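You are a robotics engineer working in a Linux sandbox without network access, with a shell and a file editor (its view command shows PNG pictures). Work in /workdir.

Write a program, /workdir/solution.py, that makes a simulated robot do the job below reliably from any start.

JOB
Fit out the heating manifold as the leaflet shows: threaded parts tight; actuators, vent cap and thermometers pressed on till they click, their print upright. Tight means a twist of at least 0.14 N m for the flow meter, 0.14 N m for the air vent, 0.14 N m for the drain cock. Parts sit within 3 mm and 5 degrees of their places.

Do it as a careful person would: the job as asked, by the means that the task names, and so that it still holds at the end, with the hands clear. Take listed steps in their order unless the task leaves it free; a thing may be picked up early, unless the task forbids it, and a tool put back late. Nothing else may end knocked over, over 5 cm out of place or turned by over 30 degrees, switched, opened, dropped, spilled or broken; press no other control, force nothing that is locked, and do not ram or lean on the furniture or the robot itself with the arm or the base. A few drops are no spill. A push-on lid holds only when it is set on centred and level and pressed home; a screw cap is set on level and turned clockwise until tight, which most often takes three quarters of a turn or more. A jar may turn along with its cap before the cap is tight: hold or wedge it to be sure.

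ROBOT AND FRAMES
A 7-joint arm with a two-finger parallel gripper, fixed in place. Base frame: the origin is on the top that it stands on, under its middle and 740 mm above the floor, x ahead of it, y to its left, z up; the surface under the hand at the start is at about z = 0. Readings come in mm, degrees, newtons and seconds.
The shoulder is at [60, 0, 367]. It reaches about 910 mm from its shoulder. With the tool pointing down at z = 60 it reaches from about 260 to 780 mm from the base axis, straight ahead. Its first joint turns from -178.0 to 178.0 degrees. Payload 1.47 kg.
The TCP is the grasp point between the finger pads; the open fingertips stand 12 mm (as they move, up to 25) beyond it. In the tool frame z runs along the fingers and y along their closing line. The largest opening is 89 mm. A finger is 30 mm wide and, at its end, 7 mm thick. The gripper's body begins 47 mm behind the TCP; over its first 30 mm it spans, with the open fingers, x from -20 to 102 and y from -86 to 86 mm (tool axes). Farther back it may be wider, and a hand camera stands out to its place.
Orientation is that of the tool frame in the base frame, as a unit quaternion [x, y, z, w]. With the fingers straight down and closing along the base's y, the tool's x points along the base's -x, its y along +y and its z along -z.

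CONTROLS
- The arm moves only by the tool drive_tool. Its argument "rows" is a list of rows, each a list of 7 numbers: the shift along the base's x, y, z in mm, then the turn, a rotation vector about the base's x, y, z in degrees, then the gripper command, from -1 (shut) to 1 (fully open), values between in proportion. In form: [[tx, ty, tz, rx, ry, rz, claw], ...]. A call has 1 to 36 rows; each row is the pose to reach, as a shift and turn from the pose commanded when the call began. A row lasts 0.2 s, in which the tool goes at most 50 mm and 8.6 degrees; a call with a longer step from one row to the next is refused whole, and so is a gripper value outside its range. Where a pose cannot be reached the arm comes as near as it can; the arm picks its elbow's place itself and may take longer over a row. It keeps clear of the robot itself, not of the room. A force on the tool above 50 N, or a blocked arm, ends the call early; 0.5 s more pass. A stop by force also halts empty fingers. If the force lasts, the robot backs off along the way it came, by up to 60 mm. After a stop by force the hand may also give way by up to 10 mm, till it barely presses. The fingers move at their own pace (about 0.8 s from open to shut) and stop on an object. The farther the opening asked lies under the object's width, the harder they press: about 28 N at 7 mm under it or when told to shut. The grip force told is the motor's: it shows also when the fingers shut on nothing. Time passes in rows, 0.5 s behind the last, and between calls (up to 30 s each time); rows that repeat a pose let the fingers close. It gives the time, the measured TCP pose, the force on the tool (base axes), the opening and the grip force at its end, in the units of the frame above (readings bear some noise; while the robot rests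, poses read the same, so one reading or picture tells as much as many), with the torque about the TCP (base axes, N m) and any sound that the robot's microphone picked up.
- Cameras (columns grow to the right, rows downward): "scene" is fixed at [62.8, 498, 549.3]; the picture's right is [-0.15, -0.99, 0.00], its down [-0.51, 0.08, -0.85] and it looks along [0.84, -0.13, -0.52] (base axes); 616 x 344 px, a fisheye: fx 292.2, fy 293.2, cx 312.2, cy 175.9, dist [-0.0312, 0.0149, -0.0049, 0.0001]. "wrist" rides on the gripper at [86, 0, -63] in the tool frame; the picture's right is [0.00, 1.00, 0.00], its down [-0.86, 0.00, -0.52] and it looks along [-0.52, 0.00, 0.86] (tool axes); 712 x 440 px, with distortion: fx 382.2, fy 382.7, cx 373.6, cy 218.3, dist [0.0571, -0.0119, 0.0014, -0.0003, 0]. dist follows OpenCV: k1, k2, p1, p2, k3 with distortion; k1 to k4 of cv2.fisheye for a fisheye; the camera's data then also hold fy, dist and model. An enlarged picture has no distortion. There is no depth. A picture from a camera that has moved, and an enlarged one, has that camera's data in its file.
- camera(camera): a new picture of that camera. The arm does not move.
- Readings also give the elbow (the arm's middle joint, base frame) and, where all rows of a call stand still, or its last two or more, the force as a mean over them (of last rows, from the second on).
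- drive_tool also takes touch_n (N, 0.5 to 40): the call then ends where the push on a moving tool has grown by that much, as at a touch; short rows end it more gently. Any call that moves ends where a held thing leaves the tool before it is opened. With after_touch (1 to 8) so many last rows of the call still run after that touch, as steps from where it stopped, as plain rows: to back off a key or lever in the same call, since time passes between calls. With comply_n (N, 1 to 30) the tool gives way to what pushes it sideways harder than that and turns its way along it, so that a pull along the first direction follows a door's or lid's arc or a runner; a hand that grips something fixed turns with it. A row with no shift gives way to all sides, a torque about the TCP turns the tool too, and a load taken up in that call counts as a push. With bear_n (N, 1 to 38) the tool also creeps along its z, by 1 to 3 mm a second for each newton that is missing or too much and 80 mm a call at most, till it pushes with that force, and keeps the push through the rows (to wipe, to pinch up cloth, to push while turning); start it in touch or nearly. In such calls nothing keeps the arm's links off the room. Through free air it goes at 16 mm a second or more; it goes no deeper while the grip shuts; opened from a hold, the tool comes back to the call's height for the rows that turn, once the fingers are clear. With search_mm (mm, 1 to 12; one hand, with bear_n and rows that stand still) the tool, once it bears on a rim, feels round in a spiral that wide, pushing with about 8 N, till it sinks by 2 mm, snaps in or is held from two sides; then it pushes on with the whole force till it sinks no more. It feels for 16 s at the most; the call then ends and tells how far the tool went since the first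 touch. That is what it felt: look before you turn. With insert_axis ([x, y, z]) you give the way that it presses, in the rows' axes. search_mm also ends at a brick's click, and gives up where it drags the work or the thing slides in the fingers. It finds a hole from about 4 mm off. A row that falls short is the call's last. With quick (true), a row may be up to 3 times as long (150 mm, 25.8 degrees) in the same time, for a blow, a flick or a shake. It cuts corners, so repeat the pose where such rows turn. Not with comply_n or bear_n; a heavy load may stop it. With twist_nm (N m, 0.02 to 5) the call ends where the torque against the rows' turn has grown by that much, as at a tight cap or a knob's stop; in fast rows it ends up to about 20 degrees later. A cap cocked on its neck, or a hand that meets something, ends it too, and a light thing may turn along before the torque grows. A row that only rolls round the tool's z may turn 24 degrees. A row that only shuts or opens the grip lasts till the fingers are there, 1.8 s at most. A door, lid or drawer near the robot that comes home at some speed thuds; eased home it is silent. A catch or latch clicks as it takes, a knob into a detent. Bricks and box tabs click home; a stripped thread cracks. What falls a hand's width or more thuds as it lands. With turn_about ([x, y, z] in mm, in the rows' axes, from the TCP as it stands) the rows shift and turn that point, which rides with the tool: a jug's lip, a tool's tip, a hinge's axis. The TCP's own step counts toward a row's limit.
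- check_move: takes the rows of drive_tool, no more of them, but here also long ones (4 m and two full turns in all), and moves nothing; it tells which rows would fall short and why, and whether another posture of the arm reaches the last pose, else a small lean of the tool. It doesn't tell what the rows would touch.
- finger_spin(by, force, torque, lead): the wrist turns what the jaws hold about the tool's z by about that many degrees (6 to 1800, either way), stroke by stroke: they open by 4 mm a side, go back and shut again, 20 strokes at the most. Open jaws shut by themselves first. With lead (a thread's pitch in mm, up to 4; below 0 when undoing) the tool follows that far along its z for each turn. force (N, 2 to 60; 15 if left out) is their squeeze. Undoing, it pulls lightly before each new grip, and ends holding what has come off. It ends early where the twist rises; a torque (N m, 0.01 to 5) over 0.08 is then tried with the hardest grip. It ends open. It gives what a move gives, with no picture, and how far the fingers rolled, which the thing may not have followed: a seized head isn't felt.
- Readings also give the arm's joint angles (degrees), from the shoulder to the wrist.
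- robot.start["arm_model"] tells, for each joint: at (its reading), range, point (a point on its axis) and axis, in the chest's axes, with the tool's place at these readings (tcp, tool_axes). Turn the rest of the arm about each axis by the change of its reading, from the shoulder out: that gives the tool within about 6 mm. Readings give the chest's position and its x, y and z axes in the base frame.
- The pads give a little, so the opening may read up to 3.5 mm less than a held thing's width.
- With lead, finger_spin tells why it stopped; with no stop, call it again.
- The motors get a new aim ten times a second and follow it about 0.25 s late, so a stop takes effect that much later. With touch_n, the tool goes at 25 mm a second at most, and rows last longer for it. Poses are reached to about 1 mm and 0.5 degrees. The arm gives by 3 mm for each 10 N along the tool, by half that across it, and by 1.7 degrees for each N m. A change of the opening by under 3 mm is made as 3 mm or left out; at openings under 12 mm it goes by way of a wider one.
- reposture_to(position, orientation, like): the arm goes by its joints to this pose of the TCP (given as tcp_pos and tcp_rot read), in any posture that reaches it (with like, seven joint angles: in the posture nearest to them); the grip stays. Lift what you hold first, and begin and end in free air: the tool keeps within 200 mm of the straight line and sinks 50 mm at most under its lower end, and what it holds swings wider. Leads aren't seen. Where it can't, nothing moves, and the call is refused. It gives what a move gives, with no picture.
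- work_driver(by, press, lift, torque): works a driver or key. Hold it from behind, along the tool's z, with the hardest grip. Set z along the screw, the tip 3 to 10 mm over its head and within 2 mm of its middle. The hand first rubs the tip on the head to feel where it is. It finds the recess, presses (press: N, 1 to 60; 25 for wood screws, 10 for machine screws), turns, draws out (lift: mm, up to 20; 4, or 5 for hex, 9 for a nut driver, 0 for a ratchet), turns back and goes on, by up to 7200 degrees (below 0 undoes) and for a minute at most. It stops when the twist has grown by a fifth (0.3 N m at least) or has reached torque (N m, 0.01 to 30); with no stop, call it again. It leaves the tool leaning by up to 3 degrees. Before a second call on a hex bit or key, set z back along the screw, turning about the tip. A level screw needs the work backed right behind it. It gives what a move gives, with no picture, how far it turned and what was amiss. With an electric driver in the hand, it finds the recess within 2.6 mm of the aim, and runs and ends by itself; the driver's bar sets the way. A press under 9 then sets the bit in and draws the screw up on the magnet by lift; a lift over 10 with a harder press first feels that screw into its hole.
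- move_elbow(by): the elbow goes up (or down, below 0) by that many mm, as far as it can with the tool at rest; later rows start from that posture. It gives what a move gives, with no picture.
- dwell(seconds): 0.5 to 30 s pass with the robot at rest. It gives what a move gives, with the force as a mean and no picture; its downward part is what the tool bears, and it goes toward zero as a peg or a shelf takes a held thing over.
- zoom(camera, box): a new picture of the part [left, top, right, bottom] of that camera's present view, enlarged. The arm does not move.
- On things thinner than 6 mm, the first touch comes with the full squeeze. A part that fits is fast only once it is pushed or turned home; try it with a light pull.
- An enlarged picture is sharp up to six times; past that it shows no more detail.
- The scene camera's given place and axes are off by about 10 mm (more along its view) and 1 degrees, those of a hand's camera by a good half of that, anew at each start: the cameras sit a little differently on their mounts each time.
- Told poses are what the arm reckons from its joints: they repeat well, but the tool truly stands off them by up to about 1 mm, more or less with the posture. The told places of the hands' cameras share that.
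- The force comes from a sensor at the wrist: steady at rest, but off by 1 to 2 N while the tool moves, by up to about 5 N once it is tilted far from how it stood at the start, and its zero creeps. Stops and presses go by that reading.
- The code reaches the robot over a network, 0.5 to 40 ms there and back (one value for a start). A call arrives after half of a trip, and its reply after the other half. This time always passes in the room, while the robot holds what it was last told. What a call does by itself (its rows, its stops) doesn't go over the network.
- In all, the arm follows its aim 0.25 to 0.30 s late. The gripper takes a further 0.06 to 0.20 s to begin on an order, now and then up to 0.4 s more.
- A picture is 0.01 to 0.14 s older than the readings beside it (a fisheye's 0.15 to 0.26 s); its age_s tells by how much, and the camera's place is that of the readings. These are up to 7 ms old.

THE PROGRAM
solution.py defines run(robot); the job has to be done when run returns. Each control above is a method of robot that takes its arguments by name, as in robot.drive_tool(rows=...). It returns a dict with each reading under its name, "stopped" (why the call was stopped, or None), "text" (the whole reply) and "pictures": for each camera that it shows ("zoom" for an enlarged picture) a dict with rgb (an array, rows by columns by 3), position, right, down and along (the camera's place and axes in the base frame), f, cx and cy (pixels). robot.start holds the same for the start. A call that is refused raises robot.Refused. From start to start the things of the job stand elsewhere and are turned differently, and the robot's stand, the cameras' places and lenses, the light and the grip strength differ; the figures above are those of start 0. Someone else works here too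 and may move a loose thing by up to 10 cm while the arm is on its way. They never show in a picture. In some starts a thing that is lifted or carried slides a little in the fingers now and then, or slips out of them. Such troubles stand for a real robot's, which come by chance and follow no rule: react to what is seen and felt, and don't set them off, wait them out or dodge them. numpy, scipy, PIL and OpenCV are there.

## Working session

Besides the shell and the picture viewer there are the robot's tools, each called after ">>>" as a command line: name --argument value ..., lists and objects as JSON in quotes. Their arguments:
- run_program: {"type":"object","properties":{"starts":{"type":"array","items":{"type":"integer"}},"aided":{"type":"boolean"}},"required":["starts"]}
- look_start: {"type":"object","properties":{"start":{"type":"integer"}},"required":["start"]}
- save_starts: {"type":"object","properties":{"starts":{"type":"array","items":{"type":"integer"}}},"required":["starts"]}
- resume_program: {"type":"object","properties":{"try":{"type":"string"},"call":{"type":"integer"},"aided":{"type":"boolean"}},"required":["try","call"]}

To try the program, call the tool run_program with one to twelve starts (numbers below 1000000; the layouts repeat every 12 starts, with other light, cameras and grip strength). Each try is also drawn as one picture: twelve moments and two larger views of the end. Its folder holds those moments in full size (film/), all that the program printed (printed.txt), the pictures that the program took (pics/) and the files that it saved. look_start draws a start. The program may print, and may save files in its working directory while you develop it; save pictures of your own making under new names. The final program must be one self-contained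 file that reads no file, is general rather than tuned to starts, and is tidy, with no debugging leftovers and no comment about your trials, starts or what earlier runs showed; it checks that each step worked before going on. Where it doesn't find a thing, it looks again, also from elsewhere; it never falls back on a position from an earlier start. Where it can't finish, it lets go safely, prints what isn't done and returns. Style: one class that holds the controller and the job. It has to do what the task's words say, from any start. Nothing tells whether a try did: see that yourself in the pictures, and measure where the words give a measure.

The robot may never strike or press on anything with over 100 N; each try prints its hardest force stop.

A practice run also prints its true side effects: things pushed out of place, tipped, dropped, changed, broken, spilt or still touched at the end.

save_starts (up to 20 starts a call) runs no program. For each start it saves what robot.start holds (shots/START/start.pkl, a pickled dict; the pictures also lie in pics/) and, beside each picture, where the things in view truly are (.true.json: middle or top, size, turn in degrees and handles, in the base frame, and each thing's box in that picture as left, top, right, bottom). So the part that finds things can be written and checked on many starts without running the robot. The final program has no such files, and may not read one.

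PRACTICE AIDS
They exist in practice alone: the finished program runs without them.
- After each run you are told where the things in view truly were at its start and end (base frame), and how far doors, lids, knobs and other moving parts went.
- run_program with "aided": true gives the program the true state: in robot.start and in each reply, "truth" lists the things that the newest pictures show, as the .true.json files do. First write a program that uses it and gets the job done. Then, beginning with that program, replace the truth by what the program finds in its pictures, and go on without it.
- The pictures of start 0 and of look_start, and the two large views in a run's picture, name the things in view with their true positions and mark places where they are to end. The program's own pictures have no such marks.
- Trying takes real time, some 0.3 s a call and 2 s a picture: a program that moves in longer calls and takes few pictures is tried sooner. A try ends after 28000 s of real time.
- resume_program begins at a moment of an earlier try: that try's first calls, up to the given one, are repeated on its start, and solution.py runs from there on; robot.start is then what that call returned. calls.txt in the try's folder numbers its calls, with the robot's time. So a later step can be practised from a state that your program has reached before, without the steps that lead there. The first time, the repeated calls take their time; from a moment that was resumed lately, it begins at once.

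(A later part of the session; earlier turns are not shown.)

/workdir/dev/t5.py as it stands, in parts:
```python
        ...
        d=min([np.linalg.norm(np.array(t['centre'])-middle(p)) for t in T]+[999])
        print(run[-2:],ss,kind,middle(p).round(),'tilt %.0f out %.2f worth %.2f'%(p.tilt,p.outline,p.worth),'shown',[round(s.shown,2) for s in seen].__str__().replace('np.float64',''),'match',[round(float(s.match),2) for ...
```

View /workdir/runs/041_start104/film.png

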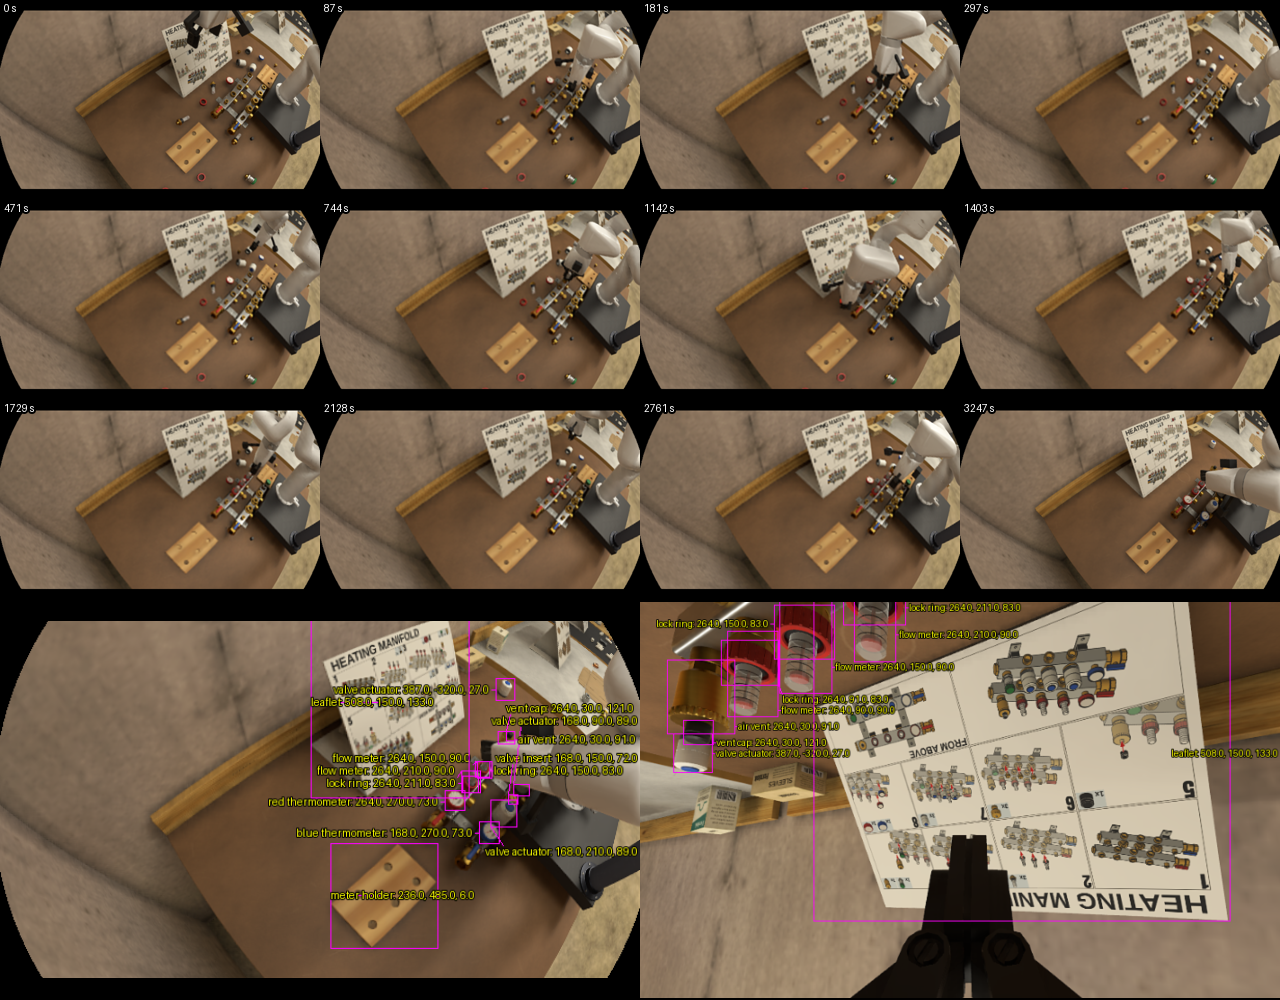

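```bash
cd /workdir && ./m e5
```

```text
(no output)
```

>>> run_program --starts '[104]' --aided true

```text
start 104: the program ran to its end; ended at 2264 s after 1527 calls; force stops 0; side effects: none; picture: runs/042_start104/film.png
truly, at the start (base frame, mm): lock ring middle [130.0, 544.0, 7.0], turned 24.0 degrees; valve insert middle [219.0, 133.0, 15.0], turned 157.0 degrees; lock ring middle [180.0, 673.0, 7.0], turned 56.0 degrees; valve insert middle [170.0, -313.0, 15.0], turned -78.0 degrees; lock ring middle [340.0, 311.0, 7.0], turned -101.0 degrees; valve insert middle [411.0, -145.0, 15.0], turned -16.0 degrees; flow meter middle [340.0, 438.0, 11.0], turned -101.0 degrees; valve actuator middle [350.0, -60.0, 20.0], turned 45.0 degrees; flow meter middle [126.0, 330.0, 11.0], turned -91.0 degrees; valve actuator middle [282.0, -94.0, 20.0], turned -82.0 degrees; flow meter middle [358.0, 215.0, 11.0], turned 134.0 degrees; valve actuator middle [375.0, -230.0, 20.0], turned 93.0 degrees; red thermometer middle [325.0, 120.0, 15.0], turned -154.0 degrees; blue thermometer middle [280.0, -252.0, 15.0], turned 19.0 degrees; air vent middle [66.0, 580.0, 17.0], turned -92.0 degrees; vent cap middle [68.0, 270.0, 7.0], turned -161.0 degrees
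truly, at the end (base frame, mm): lock ring middle [264.0, 150.0, 83.0], turned -8.0 degrees; lock ring middle [264.0, 210.0, 83.0], turned 11.0 degrees; lock ring middle [264.0, 91.0, 83.0], turned -117.0 degrees; flow meter middle [264.0, 90.0, 90.0], turned 52.0 degrees; flow meter middle [264.0, 210.0, 90.0], turned 146.0 degrees; valve actuator middle [168.0, 210.0, 89.0], turned 38.0 degrees; flow meter middle [264.0, 150.0, 90.0], turned 70.0 degrees; valve actuator middle [168.0, 150.0, 89.0], turned -16.0 degrees; red thermometer middle [264.0, 270.0, 73.0], turned -90.0 degrees; blue thermometer middle [168.0, 270.0, 73.0], turned -89.0 degrees; air vent middle [264.0, 30.0, 91.0], turned -50.0 degrees; vent cap middle [264.0, 30.0, 121.0], turned 118.0 degrees; leaflet middle [508.0, 150.0, 133.0], turned -90.0 degrees; meter holder middle [236.0, 485.0, 6.0], turned -90.0 degrees
17 of 17 parts fitted and checked
```

```bash
cd /workdir; ./ev 042_start104 110 | sed -n '1,34p'; echo ...; ./ev 042_start104 110 | grep -A40 "valve insert 6" | head -50; grep -a -c "SHORT" runs/042_start104/log.txt; grep -a -c "REFUSED" runs/042_start104/log.txt
```

```text
CHECK 23 make_room
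TAKE valve insert [217 132 14] [0 0 10] lean None None cost 50
TROUBLE the valve insert needs another grasp 
CHECK 29 make_room
TAKE valve insert [218 133 14] [0 0 10] lean None None cost 52
TROUBLE the valve insert needs another grasp 
CHECK 37 make_room
TAKE valve insert [218 133 14] [0 0 10] lean None None cost 51
TROUBLE the valve insert needs another grasp 
EXAMINE valve insert [142 -38 20 ] False
EXAMINE valve insert [140 361 20 ] False
EXAMINE valve insert [189 118 20 ] False
EXAMINE valve insert [141 5 20 ] False
EXAMINE valve insert [186 339 20 ] False
EXAMINE valve insert [173 -50 20 ] False
EXAMINE valve insert [-13 434 20 ] False
EXAMINE valve insert [243 -196 20 ] False
EXAMINE valve insert [185 321 20 ] False
EXAMINE valve insert [402 -226 20 ] False
CHECK 198 make_room
TAKE valve insert [218 132 14] [0 0 10] lean None None cost 56
DRAG air vent [133 -34 16]
CHECK 230 flow meter 1
TAKE flow meter [338 438 10] [-1 -9 -1 ] lean 55 0 cost 21
CHECK 321 flow meter 2
TAKE flow meter [357 215 10] [-6 7 -1 ] lean 75 0 cost 46
CHECK 402 flow meter 3
TAKE flow meter [125 330 10] [-0 -9 -1 ] lean 105 0 cost 79
TAKE flow meter [84 429 10] [-6 -7 -1 ] lean 65 1 cost 21
CHECK 500 lock ring 1
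TAKE lock ring [339 310 7 ] [0 0 10] lean 0 0 cost 0
CHECK 532 lock ring 2
TAKE lock ring [128 542 7 ] [0 0 10] lean 0 0 cost 0
CHECK 570 lock ring 3
...
CHECK 963 valve insert 6
TAKE valve insert [410 -144 14] [0 0 10] lean 15 1 cost 5
CHECK 1030 valve insert 7
TAKE valve insert [169 -312 14] [0 0 10] lean 15 1 cost 5
TROUBLE the valve insert cannot be fitted in this grasp 
CHECK 1048 valve insert 7
TAKE valve insert [177 -350 14] [0 0 10] lean 30 1 cost 4
TROUBLE the valve insert did not go home 
CHECK 1119 valve insert 7
CHECK 1152 valve insert 8
TAKE valve insert [-62 -320 14] [0 0 10] lean 0 0 cost 5
CHECK 1230 actuator 6
TAKE actuator [349 -60 20 ] [-7 -7 0 ] lean 45 0 cost 23
TROUBLE the actuator cannot be fitted in this grasp 
CHECK 1251 actuator 6
TAKE actuator [506 -169 26] [0 0 10] lean 30 1 cost 4
CHECK 1288 actuator 7
TAKE actuator [279 -95 20 ] [-1 9 0 ] lean 55 0 cost 101
TROUBLE the actuator needs another grasp 
CHECK 1297 actuator 7
TAKE actuator [372 -230 20 ] [0 -10 0 ] lean 45 1 cost 59
CHECK 1342 actuator 8
TAKE actuator [280 -92 20 ] [-1 9 0 ] lean 105 0 cost 25
TAKE actuator [416 -199 20 ] [-3 9 0 ] lean 45 0 cost 23
CHECK 1401 blue thermometer 9
TAKE blue thermometer [280 -250 14] [0 0 10] lean 0 0 cost 0
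CHECK 1467 red thermometer 4
TAKE red thermometer [323 120 14] [0 0 10] lean 15 0 cost 35
0
1
```

```bash
cd /workdir && f() { sed 's/np.float64//; s/array//; s/the force on the tool.*//; s/drive //; s/n: 1 //; s/ 0 0 0 -[01][.0-9]*\]//; s/F \[[^]]*\]//' | cut -c1-165; }; ./lg 042_start104 1036 1048 | f; echo; ./lg 042_start104 1238 1251 | f; grep -a "REFUSED" runs/042_start104/log.txt | cut -c1-200
```

```text
1037 t=1691 {[2.7 -2.9 -13 0.2 0.2 0.2 -0.2]} p [ 160.9 -294.8 94.1]  w 34.0
1038 t=1694 {touch_n: 5 n: 12 [6.9 -13.1 -54.6 -0.2 -0.1 0 -0.2]} p [ 168.1 -309.1 39.2]  w 34.0
1039 t=1695 {[0 0 0} p [ 167.6 -308.8 39.5]  w 22.0
1040 t=1696 {[0 0 2} p [ 167.6 -308.5 41.1]  w 22.0
1041 t=1697 {n: 2 [0 0 24.5} p [ 167.5 -308.2 65.7]  w 22.0
CHECK 1041 set_in
TROUBLE the valve insert cannot be fitted in this grasp
RECOVER
1042 t=1728 dwell {seconds: 1} p [ 167.9 -308.6 65.7]  w 22.0
1043 t=1729 repos [-84 15 3 159 -29 -10 8] p [ 175.7 -347.4 84.5]  w 22.0
1045 t=1730 {[0 -0.2 -0.3 0.2 0.2 0.1 -1]} p [ 176.1 -347.9 84.7]  w 22.0
1046 t=1734 {touch_n: 2.5 n: 18 [-0.4 0.3 -51.5 -0.1 -0.2 0 -1]} p [ 174.9 -347.1 39.2]  w 22.0 stopped in row 18: touch;
1047 t=1735 {[0 0 0} p [ 174.8 -347.1 39.2]  w 31.6
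1048 t=1736 {n: 4 [-6.5 11.2 48.3} p [ 169.3 -336. 87.9]  w 31.6
CHECK 1048 valve insert 7
TAKE valve insert [ 177.3 -350.5 14.5] [ 0. 0. 10.] lean 30 1 cost 4

1238 t=1921 {[0 0 0} p [336.5 -78.7 35.6]  w 39.6
1239 t=1922 {[0 0 2} p [336.4 -78.4 37.1]  w 39.6
1240 t=1923 {n: 2 [0 0 24.5} p [336.2 -78.3 61.8]  w 39.6
CHECK 1240 set_in
TROUBLE the actuator cannot be fitted in this grasp
RECOVER
1241 t=1924 dwell {seconds: 1} p [336.4 -78.6 61.6]  w 39.6
1242 t=1926 repos [ -44 23 3 150 85 44 -119] p [ 369.4 -106.5 60.6]  w 39.6
1243 t=1927 repos [-44 23 4 148 97 41 -88] p [ 396. -139.2 64.1]  w 39.6
1244 t=1928 repos [-40 23 4 146 112 38 -55] p [ 424.7 -158.5 66.9]  w 39.6
1245 t=1930 repos [-36 21 4 143 125 33 -19] p [ 455.5 -172.1 83.8]  w 39.6
1246 t=1931 repos [-36 22 9 139 143 27 12] p [ 490.7 -169.4 94.1]  w 39.6
1248 t=1932 {[-0.4 0.3 -0.4 0.4 0 0 -1]} p [ 489.9 -168.9 93.6]  w 39.6
1249 t=1936 {touch_n: 2.5 n: 17 [0.4 -0.2 -50.9 -0.4 0 0.1 -1]} p [ 490.8 -169.4 49.3]  w 39.6 stopped in row 17: touch;
1250 t=1937 {[0 0 0 0 0 0 0.1]} p [ 490.8 -169.2 49.2]  w 49.6
1251 t=1938 {n: 4 [-35.4 0 35.4 0 0 0 0.1]} p [ 454.6 -168.5 85.1]  w 49.6
CHECK 1251 actuator 6
TAKE actuator [ 506.6 -169.1 26.5] [ 0. 0. 10.] lean 30 1 cost 4
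1372 reposture_to {} REFUSED it found no way there; nothing moved [ 24.   34.4 -39.9 151.7  17.1 -17.2  63.8] [ 39.3 -32.  -56.9 122.2  21.9  49.9   8.3] [ 534. -114.  492.]
```

```bash
cd /workdir; ls; wc -l dev/*.py final_v1.py; cat dev/off.py; cat final; cat m
```

```text
ck29.pkl
dev
dev_bak_031
dev_bak_037
dev_bak_040
ev
final
final_v1.py
lg
m
mk.sh
mont.py
pics
rs
runs
shots
solution.py
start0
tr
v
  2304 dev/_all.py
   225 dev/a_geo.py
   156 dev/b_grip.py
   678 dev/b_vis.py
    49 dev/base.py
   533 dev/c_job.py
    28 dev/cal1.py
    30 dev/cal2.py
    17 dev/cal3.py
    14 dev/carry.py
   634 dev/d_job.py
    12 dev/data.py
     8 dev/drops.py
    22 dev/e1.py
    31 dev/e10.py
    20 dev/e11.py
    13 dev/e2.py
    93 dev/e3.py
    81 dev/e3h.py
     7 dev/e4.py
     4 dev/e5.py
    26 dev/e7.py
    47 dev/e8.py
    42 dev/e9.py
    15 dev/holds.py
    20 dev/ins.py
    45 dev/kin.py
    11 dev/mkcarry.py
    16 dev/mos.py
    14 dev/off.py
    81 dev/plan.py
    31 dev/prof.py
     4 dev/sh.py
     6 dev/t.py
     6 dev/t2.py
     9 dev/t3.py
    18 dev/t4.py
    21 dev/t5.py
    34 dev/t6.py
    17 dev/t8.py
    10 dev/t9.py
    13 dev/tile.py
    31 dev/vt.py
    24 dev/wrap.py
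     4 dev/y_run.py
   128 dev/z_dev.py
  2230 final_v1.py
  7862 total
import sys,os; sys.path.insert(0,'/workdir/dev'); from tile import tile
_src=''.join(open(f'/workdir/dev/{f}.py').read() for f in ('a_geo','b_vis','b_grip','c_job','d_job','z_dev')); open('/workdir/dev/_all.py','w').write(_src)
exec(compile(_src,'/workdir/dev/_all.py','exec'))
import glob
def rundir(p): return sorted(glob.glob('/workdir/runs/'+p+'*'))[-1]
def offline(run,call):
    j=Dev.__new__(Dev); j.state={'joint angles':[34.7,3.6,7.3,113,-.5,63.4,-137.8],'opening':88.9}
    j.__dict__.update(keep_out=[],misses=[],barred=[],clicks=0,blanks=[],lost=dict.fromkeys(KINDS,0))
    j.__dict__.update(pickle.load(open(f'{rundir(run)}/ck{call}.pkl','rb'))); j.logf=sys.stdout; j.room=ROBOT_STAND+j.room[len(ROBOT_STAND):]
    return j
def shot(run,i,holders=()):
    d=pickle.load(open(f'{rundir(run)}/s{i:03}.pkl','rb')); v=Record(**d); v.rgb=cv2.imread(f'{rundir(run)}/s{i:03}.png')[:,:,::-1].copy()
    v.valid=np.ones(v.rgb.shape[:2],bool); v.valid[[0,-1]]=v.valid[:,[0,-1]]=False
    return develop(v,d['T'],holders)
#!/bin/bash
cd /workdir; ./mk.sh dev/a_geo.py dev/b_vis.py dev/b_grip.py dev/c_job.py dev/d_job.py dev/y_run.py; python3 -c "import solution"
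#!/bin/bash
cd /workdir; ./mk.sh dev/a_geo.py dev/b_vis.py dev/b_grip.py dev/c_job.py dev/d_job.py dev/z_dev.py dev/$1.py; python3 -c "import solution"
```

```bash
cd /workdir; cat dev/d_job.py
```

```text
    def locate(self, part, view):
        """The present sighting of a loose part in a close view, or None."""
        if part.stray:
            now = sighting(view, view.fits * self.open_ground(view, 17), part.kind, part.foot, part.axis)
            if now.shown < 0.4 or now.match > -0.2:
                return part
        self.forget(part)
        fits = view.fits * self.note_parts(view)
        again = settle(view, fits, part.kind, part.tilt, np.r_[middle(part)[:2], bearing(part.axis)], 3)
        again.trust, again.examined = part.trust, part.examined
        rivals = [other for other in self.loose if overlap(other, again)]
        if (again.outline + 0.25 * np.clip(again.match, 0, 0.6) > 0.42
                and all(other.outline < again.outline - 0.08 for other in rivals)):
            self.loose = [other for other in self.loose if not overlap(other, again)] + [again]
        return next((other for other in self.loose if other.kind == part.kind and overlap(other, part)), None)

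    def forget(self, part):
        self.loose = [other for other in self.loose if other is not part]
        self.fitted = [other for other in self.fitted if other is not part]

    # ------------------------------------------------------------ planning

    def pick_options(self, part, candidates):
        """The grasps with room for the hand on its way in and for the part on its way out, the best first.

        As a last resort a pinched part may snag on its way out and swivel free between the fingers.
        """
        solids, options = self.obstacles(but=part), []
        for grasp in candidates:
            width = grasp.hold.width
            gaps = {extra: sweep_gap(solids, hand_spheres(width + extra), grasp.rot, grasp.pos, grasp.back)
                    for extra in (12, 6)}
            extra = 12 if gaps[12] > 3 else 6
            if gaps[extra] < 0.8:
                continue
            closed, ways_out = hand_spheres(width), []
            loaded = np.vstack([closed, held_spheres(grasp.hold)])
            for aside in [0 * Z] + [heading(way) * far for far in (8, 16) for way in range(0, 360, 45)]:
                start = grasp.pos + aside + 2 * Z
                gap, up = max(((sweep_gap(solids, loaded, grasp.rot, start, way, 6), way)
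                               for way in (Z * HOVER, grasp.back)),
                              key=lambda item: item[0])
                if gap > (2 if aside.any() else -1.5 * part.stray):
                    ways_out = [(0, gap, aside, up)]
                    break
                if grasp.hold.lean is None and sweep_gap(solids, closed, grasp.rot, start, up) > 1:
                    ways_out.append((100, gap, aside, up))
            if ways_out:
                grasp.snag, gap, aside, up = max(ways_out, key=lambda way_out: way_out[1])
                up = up * next((share for share in (0.35, 0.6) if not grasp.snag and not part.stray
                                and sweep_gap(solids, loaded, grasp.rot,
                                              grasp.pos + aside + share * up, 0 * Z, 20) > 16), 1)
                grasp.opening, grasp.out, grasp.ways = width + extra, [aside + 2 * Z, up], [grasp.back, aside + up]
                grasp.cost += 5 * max(0, 8 - gaps[12]) + 3 * (6 - gap) + np.linalg.norm(aside) + grasp.snag
                options.append(grasp)
        return sorted(options, key=lambda grasp: grasp.cost)

    def place_options(self, hold, target, but):
        """Ways to bring a held part down to one of a target's poses and let go of it, the best first."""
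        solids, closed, opened = self.obstacles(but), hand_spheres(hold.width), hand_spheres(hold.width + 10)
        options = []
        for frame, foot in target.poses:
            rot = frame @ hold.rot
            drop = max(0, 1 - lowest(closed, rot, foot + frame @ hold.pos))
            pos = foot + frame @ hold.pos + Z * drop
            if rot[2, 2] < -0.1 and drop < (12 if hold.lean is None else 0.5) and off_table(hold.width + 10, rot, pos):
                ways, others = [Z * target.rise, -rot[:, 2] * 50], beside(solids, foot)
                gap = min(sweep_gap(others, closed, rot, pos, ways[0]), sweep_gap(others, opened, rot, pos, ways[1]))
                if gap > 2.5:
                    cost = 5 * (max(0, 10 - gap) + drop)
                    options.append(Record(frame=frame, foot=foot, rot=rot, pos=pos, ways=ways, cost=cost))
        return sorted(options, key=lambda option: option.cost)

    def best_reachable(self, options, opening, but=None, most=10, loaded_at=None):
        """The option that is cheapest with the arm's posture counted in, or None."""
        solids, hand, found = self.obstacles(but), hand_spheres(opening), []
        for option in options:
            reached = len(found) < most and self.reach(option.pos, option.rot, option.ways, solids, hand, loaded_at)
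            if reached:
                option.total, option.postures = option.cost + reached[0], reached[1]
                found.append(option)
        return min(found, key=lambda option: option.total, default=None)

    def plan_place(self, hold, target, loaded_at, but=None):
        return self.best_reachable(self.place_options(hold, target, but), hold.width + 10, but, 24, loaded_at)

    def plan_pick(self, part, options, target=None):
        """The best of a part's grasps, or None; with a target, the best one that also lets it be put there."""
        families, plans = {}, []
        for grasp in options:
            key = id(grasp) if grasp.hold.lean is None else (grasp.hold.lean, grasp.hold.flip)
            families.setdefault(key, []).append(grasp)
        for key, alike in families.items():
            grasp = self.best_reachable(alike, alike[0].opening, part)
            if grasp is None:
                continue
            place = self.plan_place(grasp.hold, target, grasp.postures[2], part) if target else Record(total=0)
            if place:
                grasp.total += place.total + 60 * self.misses_at(part)
                plans.append(grasp)
                if key == (0, 0) and grasp.cost < 15:
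                    break
        return min(plans, key=lambda grasp: grasp.total, default=None)

    def port_target(self, step):
        fit = FITS[step.kind]
        foot = self.port(step.port) + Z * fit.home
        return Record(poses=[(frame, foot) for frame, _ in part_frames(Z)], rise=fit.clear + 14 - fit.home)

    def table_targets(self, kind, near, but=None, tilts=None):
        """Ways to rest a part on free spots of the table from which it is easy to take, the most useful first."""
        cells = carried(self.manifold, np.mgrid[-280:300:30, -500:501:30, 25:26].reshape(3, -1).T)[0]
        room = clearance(self.obstacles(but), cells[:, None], np.zeros(1), 130)
        reach = np.linalg.norm((cells - SHOULDER)[:, :2], axis=1)
        cost = 0.15 * np.linalg.norm(cells - near, axis=1) + 0.5 * np.abs(reach - 450) - 2 * room
        spots = []
        for cell in cells[np.argsort(cost)][room[np.argsort(cost)] > 50]:
            if len(spots) < 3 and all(np.linalg.norm(cell - spot) > 100 for spot in spots):
                spots.append(cell)
        for tilt in tilts or (KINDS[kind].rests[:1] if FITS[kind].finish == 'screw' else (0, 90)):
            for spot in spots:
                ways = bearing(SHOULDER - spot) + np.array([0, 40, -40, 80, -80] if tilt else [0])
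                rests = zip(*resting(kind, tilt, np.array([[*spot[:2], way] for way in ways])))
                poses = [(frame, foot) for foot, axis in rests for frame, _ in part_frames(axis)]
                yield Record(poses=poses, rise=45, tilt=tilt)

    # ------------------------------------------------------------ taking and placing

    def holding(self):
        return self.held is not None and abs(self.state['opening'] - self.held.width) < min(4, 0.6 * self.held.width)

    def within_drive(self, grasp, part):
        """Whether the arm can drive into a grasp and out of it from its present posture."""
        poses = [(grasp.pos + shift, grasp.rot) for shift in (0.8 * grasp.back, 0 * Z, grasp.ways[1])]
        way = [self.joints]
        for pose in poses:
            way.append(follow(way[-1], *pose))
            if way[-1] is None:
                return False
        gaps = arm_clearance(self.surroundings(part), np.array(way[1:]), hand_spheres(grasp.opening))
        return gaps.min() > 3 and self.can_drive(poses)

    def find_again(self, part, view):
        seen = self.locate(part, view)
        if seen is None:
            self.misses.append((part.kind, middle(part)))
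            raise Trouble(f'the {part.kind} is not where it was')
        return seen

    def approach(self, part, plan):
        """Takes the hand to just before a grasp and gives the part's last sighting.

        A glancing view only tells whether the part is still there; its place then comes from a view from above.
        """
        self.ready_fingers(plan.opening)
        eye = plan.pos + plan.back + plan.rot @ self.mount[:3]
        hidden, glancing = not self.in_sight(middle(part), eye), angle(eye - middle(part), Z) > 50
        above = self.look_at(middle(part), 190, (0, 12, 25)) if hidden or glancing else None
        part = self.find_again(part, above) if above else part
        if not self.travel(plan.postures[1]):
            raise Trouble(f'there is no free way to the {part.kind}')
        seen = part if above and hidden else self.find_again(part, self.snap())
        if above and np.linalg.norm(middle(seen) - middle(part)) < 10:
            seen.foot, seen.axis, seen.tilt = part.foot, part.axis, part.tilt
        return seen

    def take(self, part, plan):
        """Picks up a loose part."""
        seen = self.approach(part, plan)
        self.misses.append((part.kind, middle(part)))
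        seen.examined = False
        if plan.hold.lean is None:
            candidates = pinches(seen, self.obstacles(but=seen), plan.setting)
        else:
            candidates = (grasp for grasp in grasps(seen, [plan.hold.lean]) if grasp.hold.flip == plan.hold.flip)
        options = self.pick_options(seen, (grasp for grasp in candidates if np.linalg.norm(grasp.pos - plan.pos) < 18
                                           and np.linalg.norm(turn_between(grasp.rot, plan.rot)) < 25))
        options.sort(key=lambda grasp: grasp.cost + np.linalg.norm(turn_between(grasp.rot, plan.rot)))
        grasp = next((grasp for grasp in options if self.within_drive(grasp, seen)), None)
        if grasp is None:
            raise Trouble(f'the {part.kind} needs another grasp')
        self.opening = grasp.opening
        self.drive(grasp.pos + 0.8 * grasp.back, grasp.rot)
        self.drive(grasp.pos, grasp.rot, step=5, touch_n=5)
        short = (self.pos - grasp.pos) @ grasp.rot * [1, 0, 1]
        if np.linalg.norm(short) < 4:
            self.set_fingers(0)
            self.held = grasp.hold
            self.held.pos, self.held.tilt = self.held.pos + self.held.rot @ short, seen.tilt
            if plan.hold.lean is None and self.state['opening'] > 2:
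                self.held.width = round(self.state['opening'])
        if not self.holding():
            self.let_go(grasp.opening, grasp.back)
            raise Trouble(f'the fingers did not get round the {part.kind}')
        self.misses.pop()
        self.forget(seen)
        for leg in grasp.out:
            if self.nudge(leg, step=15, **({'touch_n': 18} if grasp.hold.lean is None else {}))['stopped']:
                self.let_go(grasp.opening, grasp.back)
                raise Trouble(f'the {part.kind} is caught on something')
        self.expect_hold()

    def expect_hold(self):
        if self.held is not None and not self.holding():
            raise Trouble(f'the {self.held.kind} slipped out of the fingers')

    def let_go(self, opening, way):
        self.held = None
        self.set_fingers(opening)
        self.nudge(way, step=15)

    def bring_over(self, target):
        """Carries the held part to above a target; gives the way of placing it, or None."""
        for _ in range(5):
            place = self.plan_place(self.held, target, self.joints)
            if place is None:
                break
            poses = [(place.pos + shift, place.rot) for shift in (-4 * Z, place.ways[1])]
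            if self.travel(place.postures[1]) and self.can_drive(poses):
                self.drive(place.pos + place.ways[0], place.rot)
                return place
        return None

    def put_down(self, targets):
        """Sets the held part down on the table: at one of the targets, or else tilted as it was found."""
        for target in chain(targets, self.table_targets(self.held.kind, self.pos * [1, 1, 0], tilts=[self.held.tilt])):
            place = self.bring_over(target)
            if place is not None:
                self.drive(place.pos - 6 * Z, place.rot, step=3, touch_n=2.5)
                self.loose.append(loose_part(self.held.kind, place.foot, place.frame[:, 2], target.tilt))
                return self.let_go(self.held.width + 10, place.ways[1])
        raise Trouble(f'there is no room to put the {self.held.kind} down')

    def move_aside(self, part):
        """Moves a loose part to where it is easier to take; tells whether there was a way."""
        for tilts in (None, [part.tilt]):
            candidates = pinches(part, self.obstacles(but=part)) if tilts else grasps(part, ALL_LEANS)
            options = self.pick_options(part, candidates)
            for target in self.table_targets(part.kind, part.foot, part, tilts) if options else ():
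                plan = self.plan_pick(part, options, target)
                if plan is not None:
                    self.take(part, plan)
                    self.put_down([] if tilts else [target, *self.table_targets(part.kind, part.foot)])
                    return True
        return False

    def drag(self, part):
        """Draws a part that cannot be gripped into the open with the fingertips; tells whether there was a way."""
        part = self.locate(part, self.look_at(middle(part), 190, (0, 12, 25)) or self.snap())
        if part is None:
            return True
        solids, hand, points, options = self.obstacles(but=part), hand_spheres(0), surface(part), []
        ways = [heading(way) * far for far in (16, 32, 60, 90) for way in self.manifold[2] + np.arange(0, 360, 30)]
        dots = np.c_[points, np.zeros(len(points))][::9]
        ways = [(way, clearance(solids, (middle(part) * [1, 1, 0] + way + 38 * Z)[None, None], np.zeros(1), 45)[0])
                for way in ways if sweep_gap(solids, dots, np.eye(3), 0.1 * way + Z, 0.9 * way) > 0]
        for yaw in self.manifold[2] + np.arange(0, 360, 30):
            rot = tool_down(yaw)
            for shift in np.mgrid[-24:25:6, -12:13:3, 0:1].reshape(3, -1).T:
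                under = points[(np.abs((points - middle(part)) @ rot - shift)[:, :2] < (13, 6)).all(1)]
                if len(under) < 20 or under[:, 2].max() < points[:, 2].max() - 8:
< truncated lines 262-332 >
...    later = self.ease(part)
        self.keep_out = []
        return later >= max(45, now + 15)

    def make_room(self):
        """Moves aside the parts that the work would box in."""
        tried = []
        for _ in STEPS:
            part = next((part for part in self.loose if all(np.linalg.norm(part.foot - foot) > 10 for foot in tried)
                         and self.boxed_in(part)), None)
            if part is None:
                break
            if not self.move_aside(part) and not self.drag(part):
                tried.append(part.foot)

    # ------------------------------------------------------------ fitting

    def captive(self):
        """Whether the held part is stopped on both sides when it is moved along the fingers' closing line."""
        start, side, stops = self.pos, unit(self.rot[:, 1] * [1, 1, 0]), []
        for way in (side, -side):
            if self.drive(start + 4.5 * way, step=1, touch_n=4)['stopped']:
                stops.append(self.pos)
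        self.drive(np.mean(stops, 0) if len(stops) == 2 else start)
        return len(stops) == 2 and self.holding()

    def set_in(self, step):
        """Starts the held part in its port and lets go; as it may have slid, the port is felt for to either side."""
        fit = FITS[step.kind]
        place = self.bring_over(self.port_target(step))
        if place is None:
            raise Trouble(f'the {step.kind} cannot be fitted in this grasp')
        rim, across = place.pos[2] + fit.rim - fit.home, unit(np.cross(place.rot[:, 1], Z))
        offsets, depths, on_rim = [0, 2.5, -2.5, 5, -5, 7.5, -7.5], {}, []
        for offset in offsets:
            pos = place.pos + offset * across
            if offset or depths:
                self.drive(pos + place.ways[0], place.rot, step=3, touch_n=8)
            self.drive(pos - 6 * Z, place.rot, step=3, touch_n=3)
            if self.holding():
                self.push(7 if fit.finish == 'screw' else 14, rim - 6)
            depth, step.sure = rim - self.pos[2], self.holding() and self.captive()
            if not self.holding() or step.sure and (depth > fit.sinks or offset in depths):
                break
            if self.drive(pos + place.ways[0], place.rot, step=3, touch_n=5)['stopped']:
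                break
            if step.sure:
                depths[offset] = depth
            else:
                on_rim.append(depth)
            if offset == offsets[-1] and depths and (not on_rim or max(depths.values()) > np.median(on_rim) + 2):
                offsets.append(max(depths, key=depths.get))
        else:
            raise Trouble(f'the {step.kind} did not go in')
        if step.sure and step.kind == 'valve insert':
            depth = rim - self.push(25, rim - 9)
        depth = 3.5 if fit.finish == 'screw' else np.clip(depth, 0, fit.rim - fit.home)
        self.stands_in(step, self.port(step.port) + Z * (fit.rim - depth))
        self.let_go(self.held.width + 10, place.ways[1])

    def stands_in(self, step, foot):
        step.part = Record(kind=step.kind, foot=foot, axis=Z)
        self.fitted.append(step.part)

    def stances(self, foot, holds, opening, sweeps):
        """Poses of the hand at a fitted part, each with the clockwise turn that it has room for, the best first."""
        solids, hand = beside(self.obstacles(), foot), hand_spheres(opening)

        @lru_cache(maxsize=None)
        def stop(rank, yaw):
            pos, rot = foot + turn(Z * yaw) @ holds[rank].pos, turn(Z * yaw) @ holds[rank].rot
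            return pos, rot, sweep_gap(solids, hand, rot, pos, Z * 45)

        for rank, sweep in sorted(product(range(len(holds)), sweeps), key=lambda pair: pair[0] + 240 / (pair[1] or 1)):
            hold, found = holds[rank], []
            for yaw in range(0, 360, 15):
                stops = [stop(rank, (yaw - by) % 360) for by in range(0, sweep + 1, 15)]
                poses, gap = [(pos, rot) for pos, rot, _ in stops], min(gap for _, _, gap in stops)
                pos, rot = poses[0]
                for cost, q in self.best_postures(pos, rot, solids, hand)[:3] if gap > 2 else ():
                    way = [follow(q, *pose) if hold.lean else q + 15 * k * np.eye(7)[6] for k, pose in enumerate(poses)]
                    way.append(follow(q, pos + Z * 45, rot))
                    if (all(posture is not None for posture in way) and (hold.lean or not sweep or way[-2][6] < 145)
                            and self.arm_gaps(np.array(way), solids, hand).min() > 8):
                        found.append(Record(cost=cost + 5 * max(0, 10 - gap), above=way[-1], pos=pos, rot=rot,
                                            sweep=sweep, poses=poses))
            yield from sorted(found, key=lambda stance: stance.cost)[:3]

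    def stand_over(self, foot, holds, opening, sweeps=(0,), sink=0):
        """Takes the hand to above a fitted part and gives the stance that it can take there."""
        self.ready_fingers(opening)
        for stance in self.stances(foot, holds, opening, sweeps):
            if (self.arm_gaps(stance.above[None], self.obstacles(), self.hand())[0] > 0 and self.travel(stance.above)
                    and self.can_drive([(pos - Z * sink, rot) for pos, rot in stance.poses])):
                return stance
        raise Trouble('there is no room for the hand')

    def grip_fitted(self, step, pos, rot):
        """Closes the fingers from above round the part that stands in a port."""
        self.drive(pos, rot, step=5, touch_n=5)
        if abs(self.pos[2] - pos[2]) > 4:
            raise Trouble(f'the {step.kind} does not stand straight')
        self.set_fingers(0)
        if abs(self.state['opening'] - GRIPS[step.kind].width) > 4:
            raise Trouble(f'the fingers did not get round the {step.kind} in its port')

    def touch_top(self, step, leans=UPRIGHT_FIRST):
        """Sets the fingertips on a fitted part; gives the height that the tool has when the part is home."""
        fit, foot = FITS[step.kind], step.part.foot
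        sink = foot[2] - self.port(step.port)[2] - fit.home + 8
        touches = [touch_of(fit.top, fit.straddle, *lean) for lean in leans]
        stance = self.stand_over(foot, touches, fit.straddle, sink=sink)
        home = stance.pos[2] - foot[2] + self.port(step.port)[2] + fit.home
        self.drive(stance.pos * [1, 1, 0] + Z * (home - 6), stance.rot, step=4, touch_n=3)
        short = self.pos[2] - home
        if short < -4:
            self.forget(step.part)
            step.part = None
            raise Trouble(f'the {step.kind} is not in its port')
        foot[2] = self.port(step.port)[2] + fit.home + max(short, 0)
        if short > fit.rim - fit.home + 2:
            raise Trouble(f'the {step.kind} stands too high')
        return home

    def shortfall(self, step):
        """By how much a fitted part stands above its place, as the fingertips feel it."""
        short = -self.touch_top(step) + self.pos[2]
        self.nudge(Z * 40)
        return short

    def press_home(self, step):
        """Presses a part down with the fingertips until it clicks or, where it has no click, sits."""
        finish = FITS[step.kind].finish
        home = self.touch_top(step, SLANTED_FIRST if finish == 'dial' else UPRIGHT_FIRST)
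        short = self.push(15 if step.kind == 'lock ring' and self.pos[2] < home + 1.2 else 45, home - 4) - home
        seated = short < 1.5 and (self.clicks > step.clicks or finish == 'press')
        self.nudge(Z * 50)
        step.part.foot[2] = self.port(step.port)[2] + FITS[step.kind].home + max(short, 0)
        if not seated:
            raise Trouble(f'the {step.kind} did not go home')

    def twist_felt(self, pivot):
        """The twist that the part between the fingers bears when turned on gently, up to a little more than tight."""
        def twist():
            return self.state['torque'][2] + np.cross(self.pos - pivot, self.force)[2] / 1000

        rest = twist()
        self.set_fingers(0)
        for _ in range(14):
            self.orbit(pivot, -1)
            felt = twist() - rest
            if felt > 1.4 * TIGHT:
                break
        self.orbit(pivot, 0.5)
        return felt

    def stroke(self, foot, degrees, opening, sink=0, **options):
        """Grips a fitted part, turns it and lets go with no side load left; tells whether the turn was stopped."""
        rest = self.force
        self.set_fingers(0)
        stopped = self.orbit(foot, degrees, sink, **options)['stopped']
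        load = (self.force - rest) * [1, 1, 0]
        if np.linalg.norm(load) > 4:
            self.nudge(0.15 * load)
        self.set_fingers(opening)
        return stopped

    def screw_home(self, step):
        """Turns a threaded part until it is tight, and checks its twist and its height."""
        foot, home = step.part.foot, self.port(step.port)[2] + FITS[step.kind].home
        opening, tight = GRIPS[step.kind].width + 12, False
        stance = self.stand_over(foot, [hold_of(step.kind, *lean) for lean in UPRIGHT_FIRST], opening + 3, SWEEPS, 4)
        self.grip_fitted(step, stance.pos, stance.rot)
        for _ in range(1620 // stance.sweep):
            sink = min(THREAD_LEAD * stance.sweep / 360, foot[2] - home)
            stopped = self.stroke(foot, -stance.sweep, opening, sink, arc=4, twist_nm=1.2 * TIGHT)
            foot[2] -= sink
            stance.pos[2] -= sink
            self.drive(stance.pos, stance.rot, foot)
            if stopped:
                tight = self.twist_felt(foot) > 1.15 * TIGHT
                self.set_fingers(opening)
                if tight:
                    break
                self.drive(stance.pos, stance.rot, foot)
        self.nudge(Z * 50, step=15)
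        if not tight:
            raise Trouble(f'the {step.kind} is not tight')
        if self.shortfall(step) > 2:
            raise Trouble(f'the {step.kind} is jammed in its thread')

    def print_error(self, step):
        """By how much a fitted dial has to be turned anticlockwise for its print to stand upright."""
        centre = step.part.foot + Z * length(step.kind)
        for slant in (None, 45, 25, 55):
            if slant is None or self.look_at(centre, 160, (slant,)) is not None:
                up, clarity = read_dial(self.snap(centre, 55), centre)
                if clarity > 0.35:
                    return (self.manifold[2] - up + 180) % 360 - 180
        raise Trouble(f'the print of the {step.kind} cannot be read')

    def set_print(self, step):
        """Turns a fitted dial, stroke by stroke, until its print stands upright."""
        foot, opening = step.part.foot, GRIPS[step.kind].width + 10
        for _ in range(4):
            error = self.print_error(step)
            if abs(error) < 2:
                return
            stance = self.stand_over(foot, [hold_of(step.kind, *lean) for lean in UPRIGHT_FIRST], opening,
                                     [by for by in SWEEPS if by < abs(error) + 30])
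            strokes = int(np.ceil(abs(error) / stance.sweep))
            start = turn(-Z * max(error, 0) / strokes)
            pos, rot = foot + start @ (stance.pos - foot), start @ stance.rot
            for _ in range(strokes):
                self.drive(pos * [1, 1, 0] + Z * self.pos[2], rot, foot)
                self.grip_fitted(step, pos, rot)
                self.stroke(foot, error / strokes, opening)
            self.nudge(Z * 45, step=15)
        raise Trouble(f'the print of the {step.kind} does not stand upright')

    def fit(self, step):
        """Does what is left to do of a step."""
        if self.held is not None:
            raise Trouble(f'the hand is not rid of the {self.held.kind}')
        if step.part is None:
            self.fetch(step)
            step.clicks = self.clicks
            self.set_in(step)
        if not step.sure:
            self.shortfall(step)
        step.sure = False
        finish = FITS[step.kind].finish
        if finish == 'screw':
            return self.screw_home(step)
        if finish == 'dial':
            self.set_print(step)
        self.press_home(step)
        if finish == 'dial':
            self.set_print(step)

    # ------------------------------------------------------------ the whole job

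    def recover(self):
        """Gets the hand free and empty after something went wrong, and looks for what has gone astray."""
        self.call('dwell', seconds=1)
        near, self.barred = self.pos * [1, 1, 0], self.barred[-10:]
        if not self.holding():
            self.held = None
            if self.opening == 0 and self.state['opening'] > 4:
                self.set_fingers(self.state['opening'] + 10)
        if sweep_gap(self.surroundings(), self.hand(), self.rot, self.pos, 0 * Z, 20) < 15:
            self.nudge(45 * (Z if self.held else -self.rot[:, 2]), step=5, touch_n=20)
        if self.held is not None:
            self.put_down([] if self.held.lean is None else self.table_targets(self.held.kind, near))
        self.search(KINDS, near)

    def attempt(self, *actions):
        """Carries out actions until one of them fails; gives what went wrong, or None."""
        try:
            for action in actions:
                action()
        except (Trouble, self.robot.Refused, ArithmeticError, LookupError, ValueError) as trouble:
            print('setback:', trouble)
            return trouble
        return None

    def persist(self, action, attempts):
        """Tries an action, recovering after each failure; gives what went wrong last, or None."""
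        trouble = self.attempt(action)
        for _ in range(attempts - 1):
            if trouble is None or isinstance(trouble, Hopeless):
                break
            trouble = self.attempt(self.recover, action)
        if trouble is not None:
            self.attempt(self.recover)
        return trouble

    def withdraw(self):
        """Takes the empty hand up, clear of the work."""
        if self.held is not None:
            self.nudge(-Z * min(self.pos[2], 170), step=5, touch_n=3)
            self.let_go(self.state['opening'] + 12, -self.rot[:, 2] * 50)
        self.nudge(Z * 80, touch_n=10)

    def assemble(self):
        for k, step in enumerate(self.steps):
            if any(other.problem and other.port == step.port for other in self.steps[:k]):
                step.problem = 'the part under it is not fitted'
            elif step.problem:
                step.problem = self.persist(lambda: self.fit(step), 8)
        self.attempt(self.withdraw)

    def report(self):
        for step in self.steps:
            if step.problem:
                print(f'not done: {step.kind} at port {step.port}: {step.problem}')
        print(f'{sum(not step.problem for step in self.steps)} of {len(self.steps)} parts fitted and checked')

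    def work(self):
        if self.attempt(self.survey) is None:
            self.persist(self.make_room, 5)
            self.assemble()
        self.report()
```

```bash
cd /workdir; sed -n 260,335p dev/d_job.py
```

```text
                under = points[(np.abs((points - middle(part)) @ rot - shift)[:, :2] < (13, 6)).all(1)]
                if len(under) < 20 or under[:, 2].max() < points[:, 2].max() - 8:
                    continue
                pos = (middle(part) + rot @ shift) * [1, 1, 0] + Z * (under[:, 2].max() + fingertip(0))
                gap = sweep_gap(solids, hand, rot, pos - 2 * Z, Z * HOVER, 4)
                for way, room in ways if gap > 1 else ():
                    cost = 0.05 * np.linalg.norm(way) + 0.3 * np.linalg.norm(shift) - room - 3 * gap
                    cost += points[:, 2].max() - under[:, 2].max() + 3 * self.misses_at(part) * self.random.random()
                    options.append(Record(pos=pos, rot=rot, ways=[Z * HOVER, way], cost=4 * cost))
        options = [option for option in sorted(options, key=lambda option: option.cost)[:300]
                   if sweep_gap(solids, hand, option.rot, option.pos, option.ways[1]) > 1]
        plan = self.best_reachable(options[:60], 0, part)
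        if plan is not None:
            self.ready_fingers(0)
            if not self.travel(plan.postures[1]):
                raise Trouble(f'there is no free way to the {part.kind}')
            self.drive(plan.pos + Z * 40, plan.rot)
            self.drive(plan.pos - Z * 10, plan.rot, step=3, touch_n=3)
            self.nudge(-1.2 * Z)
            self.nudge(plan.ways[1], step=2, touch_n=10)
            self.nudge(Z * HOVER, step=15, touch_n=15)
            self.forget(part)
            self.search([part.kind], middle(part) * [1, 1, 0])
        return plan is not None

    def check_doubtful(self, kind):
        """Examines the parts of a kind that may be propped up on something, or that the fingers have missed twice."""
        for part in self.known(kind):
            touches = gap_to(self.obstacles(but=part), part) < 3
            if not part.examined and (touches or part.stray or self.misses_at(part) > 1):
                self.forget(part)
                if not self.examine(kind, part.foot + part.axis * KINDS[kind].mark[1]) and not part.stray:
                    part.examined = True
                    self.loose.append(part)

    def fetch(self, step):
        """Picks up a part for a step in a grasp that it can be fitted with."""
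        for _ in range(6):
            self.check_doubtful(step.kind)
            if not self.known(step.kind):
                self.lost[step.kind] = 0
                self.search([step.kind], self.pos * [1, 1, 0])
                self.check_doubtful(step.kind)
            if not self.known(step.kind):
                self.misses = []
            if not self.known(step.kind):
                raise Hopeless(f'no {step.kind} was found')
            parts, target = self.known(step.kind), self.port_target(step)
            plans = [(part, self.plan_pick(part, self.pick_options(part, grasps(part, LEANS)), target))
                     for part in parts]
            plans = [(part, plan) for part, plan in plans if plan is not None]
            if plans:
                return self.take(*min(plans, key=lambda item: item[1].total))
            near = [other for other in self.loose
                    if 0 < min(np.linalg.norm(other.foot - part.foot) for part in parts) < 110]
            if not any(self.move_aside(part) for part in parts + near) and not any(self.drag(part) for part in parts):
                break
        raise Hopeless(f'the hand cannot get at the {step.kind}')

    def ease(self, part):
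        """The cost of the best grasp of a loose part."""
        plan = self.plan_pick(part, self.pick_options(part, grasps(part, ALL_LEANS)))
        return np.inf if plan is None else plan.cost

    def boxed_in(self, part):
        """Whether the hand could hardly get at a loose part any more once those before it are fitted."""
        last = max((k for k, step in enumerate(self.steps) if step.kind == part.kind), default=0)
        if np.linalg.norm(part.foot[:2] - self.manifold[:2]) > 300:
            return False
        now = self.ease(part)
        self.keep_out = [solid for step in self.steps[:last] for solid in part_solids(
            Record(kind=step.kind, foot=self.port(step.port) + Z * FITS[step.kind].home, axis=Z))]
        later = self.ease(part)
        self.keep_out = []
        return later >= max(45, now + 15)
```

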